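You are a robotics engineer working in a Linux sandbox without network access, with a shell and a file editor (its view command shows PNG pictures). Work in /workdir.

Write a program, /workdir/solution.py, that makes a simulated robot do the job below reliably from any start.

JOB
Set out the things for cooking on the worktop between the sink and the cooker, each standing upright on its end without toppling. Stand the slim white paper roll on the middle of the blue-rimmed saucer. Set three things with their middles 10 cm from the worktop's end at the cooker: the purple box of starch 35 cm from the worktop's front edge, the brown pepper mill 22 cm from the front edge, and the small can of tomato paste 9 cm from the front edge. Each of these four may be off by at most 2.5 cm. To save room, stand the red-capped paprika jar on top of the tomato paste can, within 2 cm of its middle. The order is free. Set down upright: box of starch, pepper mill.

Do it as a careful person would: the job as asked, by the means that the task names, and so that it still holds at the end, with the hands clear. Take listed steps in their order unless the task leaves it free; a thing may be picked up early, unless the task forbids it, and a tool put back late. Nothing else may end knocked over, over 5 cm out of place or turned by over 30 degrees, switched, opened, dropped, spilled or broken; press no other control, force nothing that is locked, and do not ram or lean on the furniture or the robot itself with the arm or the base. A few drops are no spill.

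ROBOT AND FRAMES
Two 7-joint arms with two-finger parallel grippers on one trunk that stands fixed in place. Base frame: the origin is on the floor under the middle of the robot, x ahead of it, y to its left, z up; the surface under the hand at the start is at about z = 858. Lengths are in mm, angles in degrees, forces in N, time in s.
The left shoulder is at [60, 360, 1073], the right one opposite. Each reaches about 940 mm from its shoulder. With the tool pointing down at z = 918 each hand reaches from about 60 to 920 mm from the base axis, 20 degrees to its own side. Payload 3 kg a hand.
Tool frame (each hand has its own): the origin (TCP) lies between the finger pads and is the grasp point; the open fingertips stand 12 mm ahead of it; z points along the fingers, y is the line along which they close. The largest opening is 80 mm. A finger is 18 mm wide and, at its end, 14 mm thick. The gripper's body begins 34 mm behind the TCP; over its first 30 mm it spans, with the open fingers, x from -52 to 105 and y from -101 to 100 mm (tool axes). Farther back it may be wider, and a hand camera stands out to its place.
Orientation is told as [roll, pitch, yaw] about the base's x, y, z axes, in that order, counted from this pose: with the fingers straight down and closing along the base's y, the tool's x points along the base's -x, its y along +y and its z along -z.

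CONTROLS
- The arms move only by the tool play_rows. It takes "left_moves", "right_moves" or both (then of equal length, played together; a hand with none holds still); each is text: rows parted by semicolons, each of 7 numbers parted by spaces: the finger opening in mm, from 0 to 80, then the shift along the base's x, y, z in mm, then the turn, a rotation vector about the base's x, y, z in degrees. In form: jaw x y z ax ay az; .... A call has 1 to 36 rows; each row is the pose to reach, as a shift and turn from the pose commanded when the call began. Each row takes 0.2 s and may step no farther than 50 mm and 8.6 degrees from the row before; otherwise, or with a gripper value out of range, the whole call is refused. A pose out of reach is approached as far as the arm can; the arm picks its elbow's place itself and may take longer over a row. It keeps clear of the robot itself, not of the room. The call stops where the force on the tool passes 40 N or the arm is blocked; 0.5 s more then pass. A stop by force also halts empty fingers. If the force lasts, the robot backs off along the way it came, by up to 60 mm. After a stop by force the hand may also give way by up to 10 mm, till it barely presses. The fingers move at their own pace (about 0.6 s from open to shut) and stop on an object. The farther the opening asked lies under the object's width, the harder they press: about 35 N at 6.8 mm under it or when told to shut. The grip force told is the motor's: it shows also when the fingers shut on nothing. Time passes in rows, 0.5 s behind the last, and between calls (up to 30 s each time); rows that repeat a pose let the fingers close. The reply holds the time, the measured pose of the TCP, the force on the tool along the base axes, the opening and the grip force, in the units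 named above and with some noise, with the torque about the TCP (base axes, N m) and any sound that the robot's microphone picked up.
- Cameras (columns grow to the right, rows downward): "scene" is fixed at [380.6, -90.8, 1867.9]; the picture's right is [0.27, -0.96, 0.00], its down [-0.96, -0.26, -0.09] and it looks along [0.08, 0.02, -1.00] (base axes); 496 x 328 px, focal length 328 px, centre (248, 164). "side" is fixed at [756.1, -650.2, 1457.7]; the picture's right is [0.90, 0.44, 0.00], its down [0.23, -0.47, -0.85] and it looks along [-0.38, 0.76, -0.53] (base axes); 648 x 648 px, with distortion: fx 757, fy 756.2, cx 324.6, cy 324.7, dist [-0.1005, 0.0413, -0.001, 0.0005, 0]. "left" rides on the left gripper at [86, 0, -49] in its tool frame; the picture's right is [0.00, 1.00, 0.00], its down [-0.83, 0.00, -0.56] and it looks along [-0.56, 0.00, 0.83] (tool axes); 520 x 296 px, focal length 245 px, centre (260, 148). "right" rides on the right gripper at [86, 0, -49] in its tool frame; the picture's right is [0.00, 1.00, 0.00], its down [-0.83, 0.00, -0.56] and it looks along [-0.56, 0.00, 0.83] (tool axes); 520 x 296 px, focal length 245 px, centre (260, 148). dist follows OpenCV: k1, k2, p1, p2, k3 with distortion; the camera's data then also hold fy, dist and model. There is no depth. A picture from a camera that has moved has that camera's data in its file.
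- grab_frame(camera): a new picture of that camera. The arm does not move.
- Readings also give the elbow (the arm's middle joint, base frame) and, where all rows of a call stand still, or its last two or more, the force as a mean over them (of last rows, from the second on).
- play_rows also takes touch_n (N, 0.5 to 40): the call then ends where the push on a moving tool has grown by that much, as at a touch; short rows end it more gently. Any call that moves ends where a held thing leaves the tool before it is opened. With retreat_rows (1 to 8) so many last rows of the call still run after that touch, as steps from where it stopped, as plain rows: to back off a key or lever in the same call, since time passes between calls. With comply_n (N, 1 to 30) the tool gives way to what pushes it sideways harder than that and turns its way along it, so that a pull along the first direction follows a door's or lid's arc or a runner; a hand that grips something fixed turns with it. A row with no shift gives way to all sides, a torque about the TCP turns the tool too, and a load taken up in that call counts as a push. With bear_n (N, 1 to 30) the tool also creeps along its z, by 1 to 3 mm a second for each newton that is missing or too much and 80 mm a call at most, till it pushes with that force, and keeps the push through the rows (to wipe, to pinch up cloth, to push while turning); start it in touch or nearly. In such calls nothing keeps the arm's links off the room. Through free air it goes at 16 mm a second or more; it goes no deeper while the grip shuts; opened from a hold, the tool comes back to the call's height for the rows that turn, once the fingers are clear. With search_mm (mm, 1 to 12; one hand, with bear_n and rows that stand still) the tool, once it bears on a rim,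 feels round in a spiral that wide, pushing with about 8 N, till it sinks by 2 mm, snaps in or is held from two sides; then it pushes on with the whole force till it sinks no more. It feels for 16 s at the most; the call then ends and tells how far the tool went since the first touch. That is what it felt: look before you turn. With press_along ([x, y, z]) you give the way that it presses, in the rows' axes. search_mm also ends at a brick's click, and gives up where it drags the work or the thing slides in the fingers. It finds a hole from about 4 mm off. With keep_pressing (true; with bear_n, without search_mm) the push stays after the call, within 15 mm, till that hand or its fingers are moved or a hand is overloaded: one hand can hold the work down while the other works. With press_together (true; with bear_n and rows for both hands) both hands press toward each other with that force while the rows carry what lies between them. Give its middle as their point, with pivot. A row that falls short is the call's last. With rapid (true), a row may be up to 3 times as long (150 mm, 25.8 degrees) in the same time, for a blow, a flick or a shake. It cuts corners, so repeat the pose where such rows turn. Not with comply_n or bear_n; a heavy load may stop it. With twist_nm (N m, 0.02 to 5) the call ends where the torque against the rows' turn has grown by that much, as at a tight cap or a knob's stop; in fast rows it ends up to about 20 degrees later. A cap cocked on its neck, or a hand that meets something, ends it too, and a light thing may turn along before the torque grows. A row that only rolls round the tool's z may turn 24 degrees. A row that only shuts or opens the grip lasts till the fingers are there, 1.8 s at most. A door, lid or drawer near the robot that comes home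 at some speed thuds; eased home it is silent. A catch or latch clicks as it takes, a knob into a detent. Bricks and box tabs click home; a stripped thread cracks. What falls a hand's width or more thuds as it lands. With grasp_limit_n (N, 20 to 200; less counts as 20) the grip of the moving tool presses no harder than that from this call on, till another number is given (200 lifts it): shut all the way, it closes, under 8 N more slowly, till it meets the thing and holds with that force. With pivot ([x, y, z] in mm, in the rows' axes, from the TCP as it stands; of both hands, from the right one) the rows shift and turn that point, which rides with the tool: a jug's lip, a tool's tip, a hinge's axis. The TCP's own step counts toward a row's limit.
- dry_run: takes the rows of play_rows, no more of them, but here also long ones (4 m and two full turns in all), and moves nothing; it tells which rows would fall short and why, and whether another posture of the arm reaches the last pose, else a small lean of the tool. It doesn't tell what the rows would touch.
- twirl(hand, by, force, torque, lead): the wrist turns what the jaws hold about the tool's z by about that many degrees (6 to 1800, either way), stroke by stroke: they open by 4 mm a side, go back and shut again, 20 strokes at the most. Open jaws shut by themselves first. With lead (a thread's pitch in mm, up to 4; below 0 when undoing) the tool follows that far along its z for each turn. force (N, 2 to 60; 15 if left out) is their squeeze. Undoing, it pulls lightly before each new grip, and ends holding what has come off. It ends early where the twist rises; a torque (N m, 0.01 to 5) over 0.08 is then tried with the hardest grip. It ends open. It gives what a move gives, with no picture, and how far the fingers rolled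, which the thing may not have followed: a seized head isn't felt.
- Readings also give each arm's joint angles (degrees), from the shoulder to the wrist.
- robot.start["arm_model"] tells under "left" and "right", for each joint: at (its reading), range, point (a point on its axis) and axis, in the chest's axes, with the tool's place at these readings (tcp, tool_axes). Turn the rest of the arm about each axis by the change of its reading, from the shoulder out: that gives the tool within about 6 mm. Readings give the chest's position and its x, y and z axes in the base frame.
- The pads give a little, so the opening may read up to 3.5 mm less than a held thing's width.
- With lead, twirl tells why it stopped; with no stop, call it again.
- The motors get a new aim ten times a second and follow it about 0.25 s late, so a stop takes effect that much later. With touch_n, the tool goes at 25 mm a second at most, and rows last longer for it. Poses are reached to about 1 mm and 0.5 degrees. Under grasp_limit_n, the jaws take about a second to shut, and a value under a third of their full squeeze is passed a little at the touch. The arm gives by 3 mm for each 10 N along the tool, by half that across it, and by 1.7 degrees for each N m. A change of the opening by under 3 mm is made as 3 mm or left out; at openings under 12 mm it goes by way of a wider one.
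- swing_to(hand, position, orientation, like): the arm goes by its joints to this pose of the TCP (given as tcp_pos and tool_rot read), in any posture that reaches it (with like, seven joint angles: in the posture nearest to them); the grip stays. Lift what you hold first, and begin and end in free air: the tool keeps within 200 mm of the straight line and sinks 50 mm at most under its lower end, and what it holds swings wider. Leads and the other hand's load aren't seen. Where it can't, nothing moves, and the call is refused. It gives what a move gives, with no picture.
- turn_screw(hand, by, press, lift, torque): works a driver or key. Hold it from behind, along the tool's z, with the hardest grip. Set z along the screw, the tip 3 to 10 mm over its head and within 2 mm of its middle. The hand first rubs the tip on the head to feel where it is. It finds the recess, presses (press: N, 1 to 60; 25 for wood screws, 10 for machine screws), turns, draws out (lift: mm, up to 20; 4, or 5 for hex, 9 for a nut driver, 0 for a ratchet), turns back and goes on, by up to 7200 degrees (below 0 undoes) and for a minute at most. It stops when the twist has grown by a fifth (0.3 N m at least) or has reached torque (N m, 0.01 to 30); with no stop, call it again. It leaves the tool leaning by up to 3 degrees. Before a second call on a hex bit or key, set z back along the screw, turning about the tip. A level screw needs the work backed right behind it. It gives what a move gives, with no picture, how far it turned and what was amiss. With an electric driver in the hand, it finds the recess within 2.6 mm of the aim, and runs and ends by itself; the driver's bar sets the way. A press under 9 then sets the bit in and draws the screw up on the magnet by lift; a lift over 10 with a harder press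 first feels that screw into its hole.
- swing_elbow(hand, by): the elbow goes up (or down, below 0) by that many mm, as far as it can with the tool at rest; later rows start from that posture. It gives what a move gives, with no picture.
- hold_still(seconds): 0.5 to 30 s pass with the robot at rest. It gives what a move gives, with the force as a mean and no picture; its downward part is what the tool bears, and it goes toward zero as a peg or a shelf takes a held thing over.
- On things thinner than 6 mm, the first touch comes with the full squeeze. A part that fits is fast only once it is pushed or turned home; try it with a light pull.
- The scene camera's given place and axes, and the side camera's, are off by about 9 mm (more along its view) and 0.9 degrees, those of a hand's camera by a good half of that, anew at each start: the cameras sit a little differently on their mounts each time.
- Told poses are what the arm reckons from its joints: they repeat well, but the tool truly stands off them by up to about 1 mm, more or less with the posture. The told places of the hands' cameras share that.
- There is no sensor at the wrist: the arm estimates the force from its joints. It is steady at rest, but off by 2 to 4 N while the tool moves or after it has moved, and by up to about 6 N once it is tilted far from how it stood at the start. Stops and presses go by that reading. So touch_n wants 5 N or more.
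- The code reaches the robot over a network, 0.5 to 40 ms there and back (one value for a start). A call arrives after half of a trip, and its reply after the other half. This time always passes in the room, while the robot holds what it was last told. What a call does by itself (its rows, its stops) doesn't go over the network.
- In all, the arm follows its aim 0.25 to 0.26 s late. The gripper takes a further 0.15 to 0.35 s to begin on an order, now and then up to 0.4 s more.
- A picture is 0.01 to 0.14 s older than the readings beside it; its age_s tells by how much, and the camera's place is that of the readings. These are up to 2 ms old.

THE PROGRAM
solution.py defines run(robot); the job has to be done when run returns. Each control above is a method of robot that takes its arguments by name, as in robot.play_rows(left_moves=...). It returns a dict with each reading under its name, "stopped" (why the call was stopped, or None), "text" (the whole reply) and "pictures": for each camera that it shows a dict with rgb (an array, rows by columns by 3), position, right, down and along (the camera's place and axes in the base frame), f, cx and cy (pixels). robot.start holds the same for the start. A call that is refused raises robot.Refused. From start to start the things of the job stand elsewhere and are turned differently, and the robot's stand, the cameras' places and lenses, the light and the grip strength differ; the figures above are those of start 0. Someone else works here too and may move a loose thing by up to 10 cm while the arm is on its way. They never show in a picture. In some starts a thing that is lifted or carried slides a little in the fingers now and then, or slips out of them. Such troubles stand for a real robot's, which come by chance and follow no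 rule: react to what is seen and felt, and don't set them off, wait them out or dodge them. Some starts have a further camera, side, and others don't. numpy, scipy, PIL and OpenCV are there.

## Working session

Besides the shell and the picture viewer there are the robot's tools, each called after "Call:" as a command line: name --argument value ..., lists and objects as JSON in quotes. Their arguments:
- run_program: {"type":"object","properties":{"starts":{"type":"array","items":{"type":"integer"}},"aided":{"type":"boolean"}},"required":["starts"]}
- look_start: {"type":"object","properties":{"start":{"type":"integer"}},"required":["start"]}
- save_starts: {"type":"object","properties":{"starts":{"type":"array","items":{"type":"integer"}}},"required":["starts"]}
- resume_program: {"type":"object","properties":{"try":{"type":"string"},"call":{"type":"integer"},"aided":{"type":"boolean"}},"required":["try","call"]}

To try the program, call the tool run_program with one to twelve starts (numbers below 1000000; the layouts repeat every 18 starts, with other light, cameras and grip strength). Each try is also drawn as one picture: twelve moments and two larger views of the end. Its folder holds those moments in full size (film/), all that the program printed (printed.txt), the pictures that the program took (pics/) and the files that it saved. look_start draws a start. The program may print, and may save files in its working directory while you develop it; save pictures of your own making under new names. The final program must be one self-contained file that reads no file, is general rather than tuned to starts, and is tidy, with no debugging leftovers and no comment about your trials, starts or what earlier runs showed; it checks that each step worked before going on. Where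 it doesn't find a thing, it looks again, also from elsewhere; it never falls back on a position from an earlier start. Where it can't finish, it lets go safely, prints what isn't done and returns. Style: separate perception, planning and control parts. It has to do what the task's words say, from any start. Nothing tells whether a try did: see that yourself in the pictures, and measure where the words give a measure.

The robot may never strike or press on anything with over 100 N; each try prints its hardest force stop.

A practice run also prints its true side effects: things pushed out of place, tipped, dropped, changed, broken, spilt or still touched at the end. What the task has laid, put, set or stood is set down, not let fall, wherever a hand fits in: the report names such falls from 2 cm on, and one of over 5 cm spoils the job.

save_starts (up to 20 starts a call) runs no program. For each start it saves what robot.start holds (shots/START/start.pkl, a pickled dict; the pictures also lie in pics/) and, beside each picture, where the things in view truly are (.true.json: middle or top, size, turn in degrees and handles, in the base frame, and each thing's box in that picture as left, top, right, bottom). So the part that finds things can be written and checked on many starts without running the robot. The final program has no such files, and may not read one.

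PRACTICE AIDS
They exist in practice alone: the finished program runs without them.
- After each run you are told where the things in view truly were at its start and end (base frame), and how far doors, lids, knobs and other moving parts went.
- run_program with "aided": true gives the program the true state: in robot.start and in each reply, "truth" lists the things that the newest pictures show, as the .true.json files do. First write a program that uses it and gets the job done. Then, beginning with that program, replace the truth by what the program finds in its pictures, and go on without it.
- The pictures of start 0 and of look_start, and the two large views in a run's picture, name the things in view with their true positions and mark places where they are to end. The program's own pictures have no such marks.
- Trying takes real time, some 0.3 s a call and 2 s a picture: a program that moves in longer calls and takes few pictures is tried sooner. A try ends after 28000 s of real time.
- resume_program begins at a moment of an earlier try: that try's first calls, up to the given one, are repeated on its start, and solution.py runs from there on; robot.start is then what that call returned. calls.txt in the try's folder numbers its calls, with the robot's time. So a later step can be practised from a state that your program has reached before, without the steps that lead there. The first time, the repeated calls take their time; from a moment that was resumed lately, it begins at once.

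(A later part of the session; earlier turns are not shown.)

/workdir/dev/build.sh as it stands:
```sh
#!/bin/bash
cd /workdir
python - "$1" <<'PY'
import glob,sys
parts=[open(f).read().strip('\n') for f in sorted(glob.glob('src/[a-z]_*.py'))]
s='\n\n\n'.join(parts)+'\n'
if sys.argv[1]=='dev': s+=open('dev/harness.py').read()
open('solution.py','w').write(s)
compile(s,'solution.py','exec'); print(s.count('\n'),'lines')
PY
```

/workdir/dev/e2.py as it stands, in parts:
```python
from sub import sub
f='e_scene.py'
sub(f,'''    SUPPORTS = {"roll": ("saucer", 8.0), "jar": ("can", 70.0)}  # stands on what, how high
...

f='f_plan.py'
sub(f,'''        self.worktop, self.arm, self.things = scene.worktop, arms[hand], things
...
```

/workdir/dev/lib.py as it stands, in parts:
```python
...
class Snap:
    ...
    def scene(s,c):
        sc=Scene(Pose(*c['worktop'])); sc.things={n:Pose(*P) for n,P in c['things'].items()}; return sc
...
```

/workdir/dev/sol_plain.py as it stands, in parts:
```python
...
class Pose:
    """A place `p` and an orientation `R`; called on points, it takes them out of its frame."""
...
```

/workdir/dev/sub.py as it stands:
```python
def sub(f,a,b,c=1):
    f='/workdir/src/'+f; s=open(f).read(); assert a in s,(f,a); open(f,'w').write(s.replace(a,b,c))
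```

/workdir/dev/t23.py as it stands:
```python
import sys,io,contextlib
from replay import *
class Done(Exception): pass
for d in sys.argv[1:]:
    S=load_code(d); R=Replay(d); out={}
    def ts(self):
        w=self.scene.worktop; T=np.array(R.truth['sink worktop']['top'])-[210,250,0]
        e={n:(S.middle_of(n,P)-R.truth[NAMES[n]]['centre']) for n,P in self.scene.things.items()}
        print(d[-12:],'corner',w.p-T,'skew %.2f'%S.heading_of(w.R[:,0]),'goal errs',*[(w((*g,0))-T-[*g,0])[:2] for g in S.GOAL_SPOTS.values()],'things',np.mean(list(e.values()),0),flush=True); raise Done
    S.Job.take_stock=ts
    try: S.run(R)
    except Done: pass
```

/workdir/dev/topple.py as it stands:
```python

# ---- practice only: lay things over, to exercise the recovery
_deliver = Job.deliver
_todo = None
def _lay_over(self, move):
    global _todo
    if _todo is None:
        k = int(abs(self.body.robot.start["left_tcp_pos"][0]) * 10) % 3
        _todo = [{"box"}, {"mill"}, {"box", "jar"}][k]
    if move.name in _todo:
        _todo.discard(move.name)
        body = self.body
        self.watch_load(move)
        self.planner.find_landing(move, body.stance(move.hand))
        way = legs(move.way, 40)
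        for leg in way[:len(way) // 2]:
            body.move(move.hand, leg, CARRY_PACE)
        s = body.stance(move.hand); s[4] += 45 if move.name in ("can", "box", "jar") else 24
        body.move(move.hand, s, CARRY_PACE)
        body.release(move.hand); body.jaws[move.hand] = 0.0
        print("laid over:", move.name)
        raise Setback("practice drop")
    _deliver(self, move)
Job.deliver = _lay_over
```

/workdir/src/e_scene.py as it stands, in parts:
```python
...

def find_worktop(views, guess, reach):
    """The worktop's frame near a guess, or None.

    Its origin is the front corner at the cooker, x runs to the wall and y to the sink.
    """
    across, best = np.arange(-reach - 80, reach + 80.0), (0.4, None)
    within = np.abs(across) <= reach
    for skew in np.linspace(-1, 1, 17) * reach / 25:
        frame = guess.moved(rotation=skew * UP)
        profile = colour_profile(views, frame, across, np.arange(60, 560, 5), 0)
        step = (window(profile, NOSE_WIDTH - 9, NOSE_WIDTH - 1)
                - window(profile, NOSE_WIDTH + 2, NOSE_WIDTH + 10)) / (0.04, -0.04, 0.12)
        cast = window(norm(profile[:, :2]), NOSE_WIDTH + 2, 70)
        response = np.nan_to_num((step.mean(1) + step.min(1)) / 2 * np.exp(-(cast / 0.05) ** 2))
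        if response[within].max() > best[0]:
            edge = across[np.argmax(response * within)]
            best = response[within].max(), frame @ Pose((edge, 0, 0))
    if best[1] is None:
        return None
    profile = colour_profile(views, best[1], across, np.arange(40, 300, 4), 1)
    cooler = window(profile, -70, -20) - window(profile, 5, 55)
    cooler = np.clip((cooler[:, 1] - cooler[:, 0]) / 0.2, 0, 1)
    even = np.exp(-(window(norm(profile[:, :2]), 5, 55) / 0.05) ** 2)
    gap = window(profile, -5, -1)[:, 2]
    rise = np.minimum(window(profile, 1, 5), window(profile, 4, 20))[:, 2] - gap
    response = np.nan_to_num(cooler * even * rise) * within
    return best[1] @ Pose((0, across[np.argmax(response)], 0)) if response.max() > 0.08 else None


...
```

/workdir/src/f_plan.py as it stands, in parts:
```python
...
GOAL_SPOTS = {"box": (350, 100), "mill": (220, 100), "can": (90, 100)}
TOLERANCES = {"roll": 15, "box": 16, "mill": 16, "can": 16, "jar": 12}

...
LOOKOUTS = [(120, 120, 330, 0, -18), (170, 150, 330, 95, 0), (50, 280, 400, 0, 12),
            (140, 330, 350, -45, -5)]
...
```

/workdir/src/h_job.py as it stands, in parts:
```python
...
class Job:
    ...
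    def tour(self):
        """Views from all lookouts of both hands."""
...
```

```bash
cd /workdir; cat src/g_control* src/h_job*
```

```text
# ======================================================================================
# Control
# ======================================================================================

class Setback(Exception):
    """A step did not go as planned."""


# The longest shift and turn of a row.
FREE_PACE, CARRY_PACE, FEELING_PACE = (42, 7.5), (15, 4.0), (2, 1.0)
GRIP_FORCE, TOUCH_FORCE = 25, 6


def eased(start, end, pace):
    """The rows' stances from start to end, speeding up and slowing down gently."""
    length = max(norm(end[:3] - start[:3]) / pace[0], norm(end[3:] - start[3:]) / pace[1])
    for count in itertools.count(1):
        steps = np.minimum(np.minimum(np.arange(count), np.arange(count)[::-1]) + 1, 3) / 3
        if steps.sum() >= length:
            return start + np.cumsum(steps)[:, None] / steps.sum() * (end - start)


class Body:
    """The robot's arms, grippers and hand cameras."""

    MOST_ROWS = 34

    def __init__(self, robot):
        self.robot, self.state = robot, robot.start
        chest = Pose(self.state["chest position"], np.array(self.state["chest axes"]).T)
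        self.arms = {hand: Arm(self.state["arm_model"][hand], chest) for hand in HANDS}
        self.mounts = {hand: Mount() for hand in HANDS}
        self.jaws = dict.fromkeys(HANDS, OPEN)

    # ---- readings

    def tool(self, hand):
        angles = Rotation.from_euler("xyz", self.state[f"{hand}_tool_rot"], degrees=True)
        return Pose(self.state[f"{hand}_tcp_pos"], angles.as_matrix() @ FINGERS_DOWN)

    def stance(self, hand):
        tool, middle = self.tool(hand), np.mean(YAW_RANGES[hand])
        ahead = np.cross(tool.R[:, 1], UP)
        lean = np.degrees(np.arctan2(tool.R[:, 2] @ ahead, -tool.R[2, 2]))
        return np.r_[tool.p, middle + wrapped(heading_of(ahead) - middle), lean]

    def opening(self, hand):
        return self.state[f"{hand}_opening"]

    def presses(self, hand):
        return self.jaws[hand] < OPEN and self.state[f"{hand}_grip_force"] > 10

    def view(self, hand, scene):
        other = other_hand(hand)
        own, far = self.tool(hand), self.tool(other)
        balls = np.vstack([placed(finger_balls(self.opening(hand)), own.p, own.R),
                           placed(hand_balls(self.opening(other)), far.p, far.R),
                           self.arms[other].balls(far.p, far.R,
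                                                  np.array(self.state[f"{other}_elbow"]))])
        return View(self.robot.grab_frame(camera=hand)["pictures"][hand], self.mounts[hand], balls,
                    scene.worktop(grid(range(30, 480, 10), range(20, 520, 10), [0])), scene.things)

    # ---- motion

    def _rows(self, hand, stances):
        tool, rows, last = self.tool(hand), [], np.zeros(3)
        for stance in stances:
            vector = turn_vector(tool_axes(stance) @ tool.R.T)
            last = min(vector, vector - 360 * unit(vector), key=lambda v: norm(v - last))
            numbers = self.jaws[hand], *(stance[:3] - tool.p), *last
            rows.append(" ".join(f"{number:.2f}" for number in numbers))
        return {f"{hand}_moves": "; ".join(rows)}

    def _play(self, hand, stances, **options):
        """Returns why the robot stopped early, or None."""
        try:
            self.state = self.robot.play_rows(**self._rows(hand, stances), **options)
        except self.robot.Refused as refusal:
            raise Setback(f"a move was refused: {refusal}") from None
        return self.state["stopped"]

    def can_reach(self, hand, corners):
        """Whether the arm can take the tool along these corners from where it is."""
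        stances = legs([self.stance(hand), *corners], 400)
        if len(stances) > self.MOST_ROWS:
            stances = stances[np.linspace(0, len(stances) - 1, self.MOST_ROWS).astype(int)]
        try:
            return "short" not in self.robot.dry_run(**self._rows(hand, stances))["text"]
        except self.robot.Refused:
            return True

    def move(self, hand, end, pace=FREE_PACE, slack=12):
        """Go straight to the stance and come to rest there, or within `slack` of it."""
        for leg in legs([self.stance(hand), end], 18 * pace[0]):
            stopped = self._play(hand, [*eased(self.stance(hand), leg, pace), leg])
            if stopped:
                raise Setback(stopped.split(";")[0])
        if distance_between(self.stance(hand), end) > slack:
            raise Setback(f"the {hand} hand fell short")

    def feel(self, hand, end, pace=FEELING_PACE):
        """Go slowly toward the stance. Returns whether a touch ended the move."""
        for leg in legs([self.stance(hand), end], 30 * pace[0]):
            if self._play(hand, [*eased(self.stance(hand), leg, pace), leg], touch_n=TOUCH_FORCE):
                return True
        return False

    def _work_jaws(self, hand, opening, **options):
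        self.jaws[hand] = opening
        self._play(hand, [self.stance(hand)] * 4, **options)

    def shut(self, hand):
        """Shut the fingers and wait till they press steadily."""
        for _ in range(4):
            before = self.opening(hand)
            self._work_jaws(hand, 0.0, grasp_limit_n=GRIP_FORCE)
            if abs(self.opening(hand) - before) < 3 and self.presses(hand):
                return

    def release(self, hand):
        for _ in range(3):
            self._work_jaws(hand, OPEN)
            if self.opening(hand) > OPEN - 3:
                return

    def grips(self, hand, width):
        """Whether the fingers press on something about that wide; soft things give."""
        return self.presses(hand) and 0.65 * width < self.opening(hand) < width + 9

# ======================================================================================
# The job
# ======================================================================================

class Job:
    """Looks, plans and moves one thing at a time, until all stand where they belong."""

    MOST_MOVES = 30
    LEG = 160  # of the way between two looks
    FEEL_DEPTH = 28  # how far past its expected height a support is felt for
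    # The worktop's corner for a robot that stands squarely before it, and how far off it may be.
    STATION, STATION_REACH = Pose((340, -270, 860)), 180
    # Stances in the base frame, drawn back from the worktop, from which to look for it.
    OUTLOOKS = [{"left": (330, 330, 1270, 0, -15), "right": (330, -270, 1270, 0, -15)},
                {"left": (300, 250, 1250, -20, -5), "right": (300, -350, 1250, 20, -5)},
                {"left": (380, 200, 1280, 0, -25), "right": (380, -200, 1280, 0, -25)}]

    def __init__(self, robot):
        self.body = Body(robot)
        self.scene = Scene(self.STATION)
        self.planner = Planner(self.scene, self.body.arms)

    def run(self):
        """Returns what is not done."""
        try:
            self.survey()
            for _ in range(self.MOST_MOVES):
                move = self.planner.next_move(unfinished(self.scene))
                if move is None:
                    break
                self.attempt(move)
        except Setback as setback:
            print(f"Giving up: {setback}.")
        return unfinished(self.scene)

    def attempt(self, move):
        """Make the move; if it fails though nothing has moved, have the planner try another."""
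        before = dict(self.scene.things)
        try:
            self.approach(move)
            self.grasp(move)
            self.deliver(move)
        except Setback as setback:
            print(f"Setback with the {TITLES[move.name]}: {setback}.")
        self.withdraw(move)
        self.take_stock()
        if not move.grounded and not self.scene.moved_since(before):
            self.planner.failures.append(move)

    # ---- looking

    def look(self, hands=HANDS):
        return [self.body.view(hand, self.scene) for hand in hands]

    def tour(self):
        """Views from all lookouts of both hands."""
        views = []
        for hand in HANDS:
            for lookout in LOOKOUTS:
                self.body.move(hand, own_stance(self.scene.worktop, hand, lookout), slack=np.inf)
                views += self.look([hand])
            self.body.move(hand, own_stance(self.scene.worktop, hand, REST))
        return views

    def locate_worktop(self):
        for hand in HANDS:
            back = np.array(self.OUTLOOKS[0][hand], float)
            self.body.move(hand, np.r_[back[:2], self.body.stance(hand)[2:]], slack=np.inf)
        views = []
        for outlook in self.OUTLOOKS:
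            for hand in HANDS:
                self.body.move(hand, np.array(outlook[hand], float), slack=np.inf)
            views += self.look()
            worktop = find_worktop(views, self.STATION, self.STATION_REACH)
            if worktop:
                return worktop, views
        raise Setback("the worktop's corner was not found")

    def survey(self):
        """Find the worktop and the things, and calibrate the hands' cameras on them."""
        scene = self.scene
        scene.worktop, far_views = self.locate_worktop()
        for hand in HANDS:
            self.body.move(hand, own_stance(scene.worktop, hand, REST))
        tour = self.tour()
        views = tour + self.look()
        scene.find_roughly(views)
        if not scene.things:
            raise Setback("none of the things was found")
        for reach in (12, 5, 3):
            scene.things = calibrate(far_views + views, scene.things, reach)
        scene.worktop.p[2] = np.median([pose.p[2] for pose in scene.things.values()])
        scene.worktop = find_worktop(tour[::len(LOOKOUTS)], scene.worktop, 25) or scene.worktop
        scene.update(views)
        scene.find_cloth(views)
        self.take_stock()

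    def take_stock(self):
        """Look at all things from rest, and from all round if any is unseen or has moved."""
        scene = self.scene
        unseen = set(SHAPES) - scene.update(self.look())
        for _ in range(3):
            if unseen or scene.ghosts:
                scene.ghosts.clear()
                unseen -= scene.update(self.tour() + self.look())
        scene.ghosts.clear()

    # ---- one move

    def approach(self, move):
        """Bring the open fingers round the thing, checking on the way that all stays put."""
        body, scene, planner, hand = self.body, self.scene, self.planner, move.hand
        seen_at = scene.things[move.name]
        hover = planner.hover(move.name, seen_at, move.pick)
        way = planner.free_route(hand, body.stance(hand), hover).safe_corners()
        if way is None or not body.can_reach(hand, [*way, move.pick, *move.way, move.place]):
            raise Setback(f"it is out of the {hand} hand's reach")
        for leg in legs(way, self.LEG):
            body.move(hand, leg)
            if any(scene.track(self.look(), set(scene.things))):
                raise Setback("something is not where it was")
        pick = following(move.pick, move.name, seen_at, scene.things[move.name])
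        body.move(hand, planner.hover(move.name, scene.things[move.name], pick))
        if body.feel(hand, pick, (5, 1)):
            raise Setback("the fingers met something on the way down")
        if any(scene.track(self.look(), {move.name})):
            raise Setback("it is not between the fingers")

    def grasp(self, move):
        body, shape = self.body, SHAPES[move.name]
        move.grip = grip_at(body.stance(move.hand), self.scene.things[move.name])
        body.shut(move.hand)
        if not body.grips(move.hand, shape.grip_width):
            raise Setback("the fingers did not close on it")
        rise = self.planner.lift(move.name, self.scene.things[move.name].p)
        body.move(move.hand, raised(body.stance(move.hand), rise), CARRY_PACE)

    def watch_load(self, move):
        """Bring the grip and the goal up to date. Returns whether the way needs new planning."""
        body, scene = self.body, self.scene
        if not body.grips(move.hand, SHAPES[move.name].grip_width):
            raise Setback("it has slipped out of the fingers")
        tool, before = body.tool(move.hand), move.place
        scene.things[move.name] = tool @ move.grip
        views = self.look()
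        held = scene.find_held(move.name, views, tool, move.grip, body.opening(move.hand))
        if displacement(move.name, tool @ move.grip, held.pose) > 5:
            move.grip, scene.things[move.name] = tool.inverse() @ held.pose, held.pose
        moved = scene.track(views, set(scene.others(move.name)))[0]
        if move.final:
            move.foot = goal_of(move.name, scene.worktop, scene.things)
        return bool(moved) or distance_between(before, move.place) > 10

    def deliver(self, move):
        """Carry the held thing to its place and stand it there."""
        body = self.body
        self.watch_load(move)
        for _ in range(8):
            if not self.planner.find_landing(move, body.stance(move.hand)):
                break
            for leg in legs(move.way, self.LEG):
                body.move(move.hand, leg, CARRY_PACE)
                if self.watch_load(move):
                    break
            else:
                if self.set_down(move):
                    return
        raise Setback("no way to stand it down was found")

    def set_down(self, move):
        """Lower the thing till it bears. Returns whether it then stands at its place."""
        body = self.body
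        above = raised(move.place, self.planner.lift(move.name, move.foot))
        body.move(move.hand, above, CARRY_PACE)
        bears = body.feel(move.hand, raised(move.place, -self.FEEL_DEPTH))
        self.watch_load(move)
        pose = self.scene.things[move.name]
        off = pose.p - move.foot
        move.grounded = bears and tilt_of(pose) < 7 and norm(off[:2]) < 9 and off[2] < 11
        if not move.grounded:
            body.move(move.hand, raised(body.stance(move.hand), CARRY_HEIGHT), CARRY_PACE)
            self.watch_load(move)
        return move.grounded

    def let_go(self, move):
        """Open the fingers, but only once what they hold rests on something."""
        body, scene, hand = self.body, self.scene, move.hand
        if body.grips(hand, SHAPES[move.name].grip_width) and not move.grounded:
            lowest = (body.tool(hand) @ move.grip)(SHAPES[move.name].corners)[:, 2].min()
            drop = lowest - scene.worktop.p[2] + self.FEEL_DEPTH
            body.feel(hand, raised(body.stance(hand), -drop))
        scene.settle(move.name, body.tool(hand) @ move.grip)
        body.release(hand)

    def withdraw(self, move):
        """Let go, rise clear of the thing and take the hand to rest."""
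        body, scene, hand = self.body, self.scene, move.hand
        if body.jaws[hand] < OPEN:
            self.let_go(move)
        rest = own_stance(scene.worktop, hand, REST)
        for _ in range(3):
            try:
                above = self.planner.hover(move.name, scene.things[move.name], body.stance(hand))
                if above[2] > body.stance(hand)[2]:
                    body.move(hand, above, CARRY_PACE, slack=30)
                    scene.track(self.look(), set(scene.things))
                for corner in self.planner.free_route(hand, body.stance(hand), rest).corners()[1:]:
                    body.move(hand, corner, slack=30)
                return
            except Setback:
                body.feel(hand, raised(body.stance(hand), 40), (5, 1))
        raise Setback(f"the {hand} hand does not get back to rest")


def run(robot):
    left_over = Job(robot).run()
    if left_over:
        print("Not done: " + ", ".join(f"the {TITLES[name]}" for name in left_over) + ".")
    else:
        print("All five things stand at their places.")
```

```bash
cd /workdir; cat dev/replay.py dev/harness.py dev/sub.py
```

```text
"""Replay a logged run with its own solution.py (or the current sources) and trace perception."""
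import sys,pickle,glob,time,os
import numpy as np,cv2
from common import NAMES
np.set_printoptions(precision=1,suppress=True,linewidth=220)
class Replay:
    class Refused(Exception): pass
    def __init__(s,d):
        s.log=pickle.load(open(d+'/log.pkl','rb')); s.start=s.log[0][2]; s.k=0; s.truth={}; s.note(s.start)
    def note(s,r):
        for t in r.get('truth',[]): s.truth[t['name']]=t
    def __getattr__(s,name):
        def call(**kw):
            s.k+=1
            if s.k>=len(s.log): raise SystemExit('log ends')
            n,k0,r=s.log[s.k]
            if n!=name: raise SystemExit(f'diverged at {s.k}: {name} vs {n}')
            if isinstance(r,str): raise s.Refused(r)
            r=dict(r); r['pictures']={c:{**p,'rgb':cv2.imdecode(p['rgb'],1)} for c,p in r['pictures'].items()}
            s.note(r)
            if r.get('stopped') or 'touch_n' in kw or 'grasp_limit_n' in kw:
                h=[k for k in kw if k.endswith('_moves')][0][:-6]
                print(f"  [{s.k}] {h} {[k for k in kw if not k.endswith('moves')]} pos {np.array(r[h+'_tcp_pos'])} F {np.array(r[h+'_ft_force'])} open {r[h+'_opening']} grip {r[h+'_grip_force']} stopped: {r['stopped']}")
            return r
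        return call
def load_code(d,current=False):
    src=''.join(open(f).read() for f in sorted(glob.glob('/workdir/src/[a-z]_*.py'))) if current else open(d+'/solution.py').read().split('# ---- development harness')[0]
    G={'__name__':'sol'}
    if '_lay_over' in open(d+'/solution.py').read(): src+=open('/workdir/dev/topple.py').read()
    import types; m=types.ModuleType('sol'); sys.modules['sol']=m
    exec(src,m.__dict__); return m
if __name__=='__main__':
    d=sys.argv[1]; S=load_code(d,'cur' in sys.argv); R=Replay(d); verbose='v' in sys.argv
    def err(n,P):
        t=R.truth.get(NAMES[n])
        return None if t is None else S.middle_of(n,P)-t['centre']
    up=S.Scene._renew
    def update(self,views,names,find):
        names=list(names); old=dict(self.things)
        res=up(self,views,names,find); f,gone=res; out=[f'GONE {gone}'] if gone else []
        for n in names:
            if n not in self.things: out.append(f'{n}:LOST'); continue
            e=err(n,self.things[n]); e=np.linalg.norm(e) if e is not None else np.nan
            mv=S.displacement(n,old[n],self.things[n]) if n in old else np.nan
            if verbose or e>4 or mv>4: out.append(f"{n}:{'' if n in f else 'hidden '}e{e:.0f} mv{mv:.0f} tilt{S.tilt_of(self.things[n]):.0f}")
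        if out: print(f'[{R.k}]',len(views),'; '.join(out))
        return res
    S.Scene._renew=update
    fh=S.Scene.find_held
    def find_held(self,name,views,tool,grip,*a):
        g=fh(self,name,views,tool,grip,*a); t=R.truth.get(NAMES[name],{})
        print(f'[{R.k}] held {name} q{g.quality:.2f} s{g.shown:.1f} err {err(name,g.pose)} tilt {S.tilt_of(g.pose):.1f}; kept err {err(name,tool@grip)} true tilt {t.get("tilt")} foot z {g.pose.p[2]:.0f}')
        return g
    S.Scene.find_held=find_held
    at=S.Job.attempt
    def attempt(self,m):
        print(f'== [{R.k}] {m.name} {m.hand} pick {m.pick} place {m.place} final {m.final}'); at(self,m)
    S.Job.attempt=attempt
    S.run(R)


# ---- development harness
import pickle, time, traceback
class _Log:
    def __init__(s, robot):
        s.r, s.start, s.Refused = robot, robot.start, robot.Refused
        s.log = [("start", {}, robot.start)]
    def __getattr__(s, name):
        def call(**kw):
            try:
                r = getattr(s.r, name)(**kw)
            except s.Refused as e:
                s.log.append((name, kw, str(e))); raise
            keep = dict(r)
            keep["pictures"] = {c: {**p, "rgb": cv2.imencode(".png", p["rgb"])[1]} for c, p in r["pictures"].items()}
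            s.log.append((name, kw, keep))
            return r
        return call
_run = run
def run(robot):
    log = _Log(robot)
    try:
        _run(log)
    except Exception:
        traceback.print_exc()
        print(traceback.format_exc()[-700:])
    pickle.dump(log.log, open("log.pkl", "wb"))
    print("calls", len(log.log), "cpu", round(time.process_time()))
def sub(f,a,b,c=1):
    f='/workdir/src/'+f; s=open(f).read(); assert a in s,(f,a); open(f,'w').write(s.replace(a,b,c))
```

```bash
cd /workdir/dev; python - <<'E'
from sub import sub
sub('e_scene.py','''def find_worktop(views, guess, reach):
    """The worktop's frame near a guess, or None.
''','''def find_worktop(views, guess, reach, most_skew):
    """The worktop's frame within `reach` mm and `most_skew` degrees of a guess, or None.
''')
sub('e_scene.py','np.linspace(-1, 1, 17) * reach / 25','np.linspace(-most_skew, most_skew, 17)')
sub('h_job.py','''    # The worktop's corner for a robot that stands squarely before it, and how far off it may be.
    STATION, STATION_REACH = Pose((340, -270, 860)), 180
''','''    # The worktop's corner for a robot that stands squarely before it, and how far off it may be.
    STATION, STATION_REACH, STATION_SKEW = Pose((340, -270, 860)), 180, 7.2
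''')
sub('h_job.py','find_worktop(views, self.STATION, self.STATION_REACH)','find_worktop(views, self.STATION, self.STATION_REACH, self.STATION_SKEW)')
sub('h_job.py','''        scene.worktop = find_worktop(tour[::len(LOOKOUTS)], scene.worktop, 25) or scene.worktop
''','''        over_edge = tour[::len(LOOKOUTS)]
        for reach, skew in (40, 4), (25, 1):
            scene.worktop = find_worktop(over_edge, scene.worktop, reach, skew) or scene.worktop
''')
sub('f_plan.py','"box": 16, "mill": 16, "can": 16','"box": 14, "mill": 14, "can": 14')
E
sed -i 's/S=load_code(d);/S=load_code(d,True);/' t23.py
export OMP_NUM_THREADS=1
ls -d ../runs/007* > /tmp/a.txt; ls -d ../runs/008* ../runs/009_start12* > /tmp/b.txt
(timeout 560 python t23.py $(cat /tmp/a.txt) > /tmp/ta.txt 2>&1 &) ; timeout 560 python t23.py $(cat /tmp/b.txt) > /tmp/tb.txt 2>&1; sleep 20; cat /tmp/ta.txt /tmp/tb.txt
```

```text
007_start100 corner [-0.1 -0.1  0.5] skew 0.10 goal errs [-0.3  0.5] [-0.3  0.3] [-0.3  0.1] things [-0.3  0.5  0.6]
007_start101 corner [ 1.4 -1.4  1.1] skew 0.45 goal errs [0.6 1.4] [0.6 0.3] [ 0.6 -0.7] things [-0.2  0.   1.3]
007_start102 corner [ 1.1 -1.7  0.9] skew 0.47 goal errs [0.3 1.2] [0.3 0.1] [ 0.3 -1. ] things [-0.2 -0.6  1. ]
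007_start103 corner [-4.   1.7  0.8] skew -0.33 goal errs [-3.5 -0.3] [-3.5  0.4] [-3.5  1.2] things [-0.1  0.7  0.9]
007_start104 corner [-2.   1.   0.9] skew -0.12 goal errs [-1.8  0.2] [-1.8  0.5] [-1.8  0.8] things [-0.4  0.3  1.1]
007_start105 corner [ 1.2 -0.3  0.7] skew 0.45 goal errs [0.4 2.5] [0.4 1.5] [0.4 0.5] things [-0.5  1.   0.8]
007_start106 corner [-1.5 -0.6  0.3] skew 0.08 goal errs [-1.7 -0.1] [-1.7 -0.3] [-1.7 -0.5] things [ 0.  -0.3  0.5]
007_start107 corner [-1.  -1.   1.1] skew 0.12 goal errs [-1.2 -0.2] [-1.2 -0.5] [-1.2 -0.8] things [-0.3 -0.3  1.2]
007_start108 corner [-1.8  0.8  1.1] skew -0.28 goal errs [-1.3 -0.8] [-1.3 -0.2] [-1.3  0.4] things [-0.2  0.3  1.3]
007_start109 corner [ 2.2 -1.1  0.8] skew 0.67 goal errs [1. 3.] [1.  1.5] [ 1.1 -0. ] things [0.1 0.5 0.9]
007_start110 corner [-1.9 -0.4  1.3] skew -0.17 goal errs [-1.6 -1.4] [-1.6 -1. ] [-1.6 -0.7] things [ 0.3 -0.5  1.5]
007_start111 corner [ 0.1 -0.6  0.6] skew 0.17 goal errs [-0.2  0.5] [-0.2  0.1] [-0.2 -0.3] things [-0.1  0.2  0.8]
008_start112 corner [0.  0.  1.7] skew 0.12 goal errs [-0.2  0.8] [-0.2  0.5] [-0.2  0.2] things [0.2 0.2 1.8]
008_start113 corner [ 0.  -1.   1.1] skew 0.25 goal errs [-0.4  0.5] [-0.4 -0. ] [-0.4 -0.6] things [-0.1 -0.9  1.3]
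008_start114 corner [-1.  -1.  -0.4] skew 0.12 goal errs [-1.2 -0.2] [-1.2 -0.5] [-1.2 -0.8] things [-0.  -0.3 -0.2]
008_start115 corner [ 0.  -1.5  1.6] skew 0.08 goal errs [-0.1 -1. ] [-0.1 -1.2] [-0.1 -1.4] things [ 0.4 -0.7  1.7]
008_start116 corner [-3.8  0.4  0.2] skew -0.33 goal errs [-3.3 -1.6] [-3.3 -0.8] [-3.3 -0.1] things [-0.5  0.5  0.4]
008_start117 corner [ 0.7 -1.9  1.5] skew 0.70 goal errs [-0.6  2.4] [-0.5  0.8] [-0.5 -0.8] things [-0.6  0.1  1.7]
008_start118 corner [-5.   0.9  0.3] skew -0.40 goal errs [-4.3 -1.6] [-4.3 -0.6] [-4.3  0.3] things [-1.  -0.8  0.5]
008_start119 corner [-0.9  0.2  0.7] skew 0.15 goal errs [-1.2  1.1] [-1.2  0.7] [-1.2  0.4] things [-0.9 -0.2  0.8]
009_start120 corner [-1.   0.   0.3] skew 0.12 goal errs [-1.2  0.8] [-1.2  0.5] [-1.2  0.2] things [-0.9  0.1  0.5]
009_start121 corner [-2.   0.   0.8] skew 0.00 goal errs [-2.  0.] [-2.  0.] [-2.  0.] things [0.2 0.6 0.9]
009_start122 corner [-5.2  4.1  0.9] skew -0.65 goal errs [-4.   0.1] [-4.   1.6] [-4.  3.] things [0.1 0.9 1.1]
009_start123 corner [-2.8  0.7  1.2] skew -0.20 goal errs [-2.5 -0.5] [-2.5 -0. ] [-2.5  0.4] things [-0.4  0.1  1.4]
```

```bash
cd /workdir; dev/build.sh final; grep -n "truth\|pickle\|_lay_over\|open(" solution.py; awk 'length>100' solution.py | wc -l; tail -8 solution.py; cp -r src dev/src_v7
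```

```text
1833 lines
0


def run(robot):
    left_over = Job(robot).run()
    if left_over:
        print("Not done: " + ", ".join(f"the {TITLES[name]}" for name in left_over) + ".")
    else:
        print("All five things stand at their places.")
```

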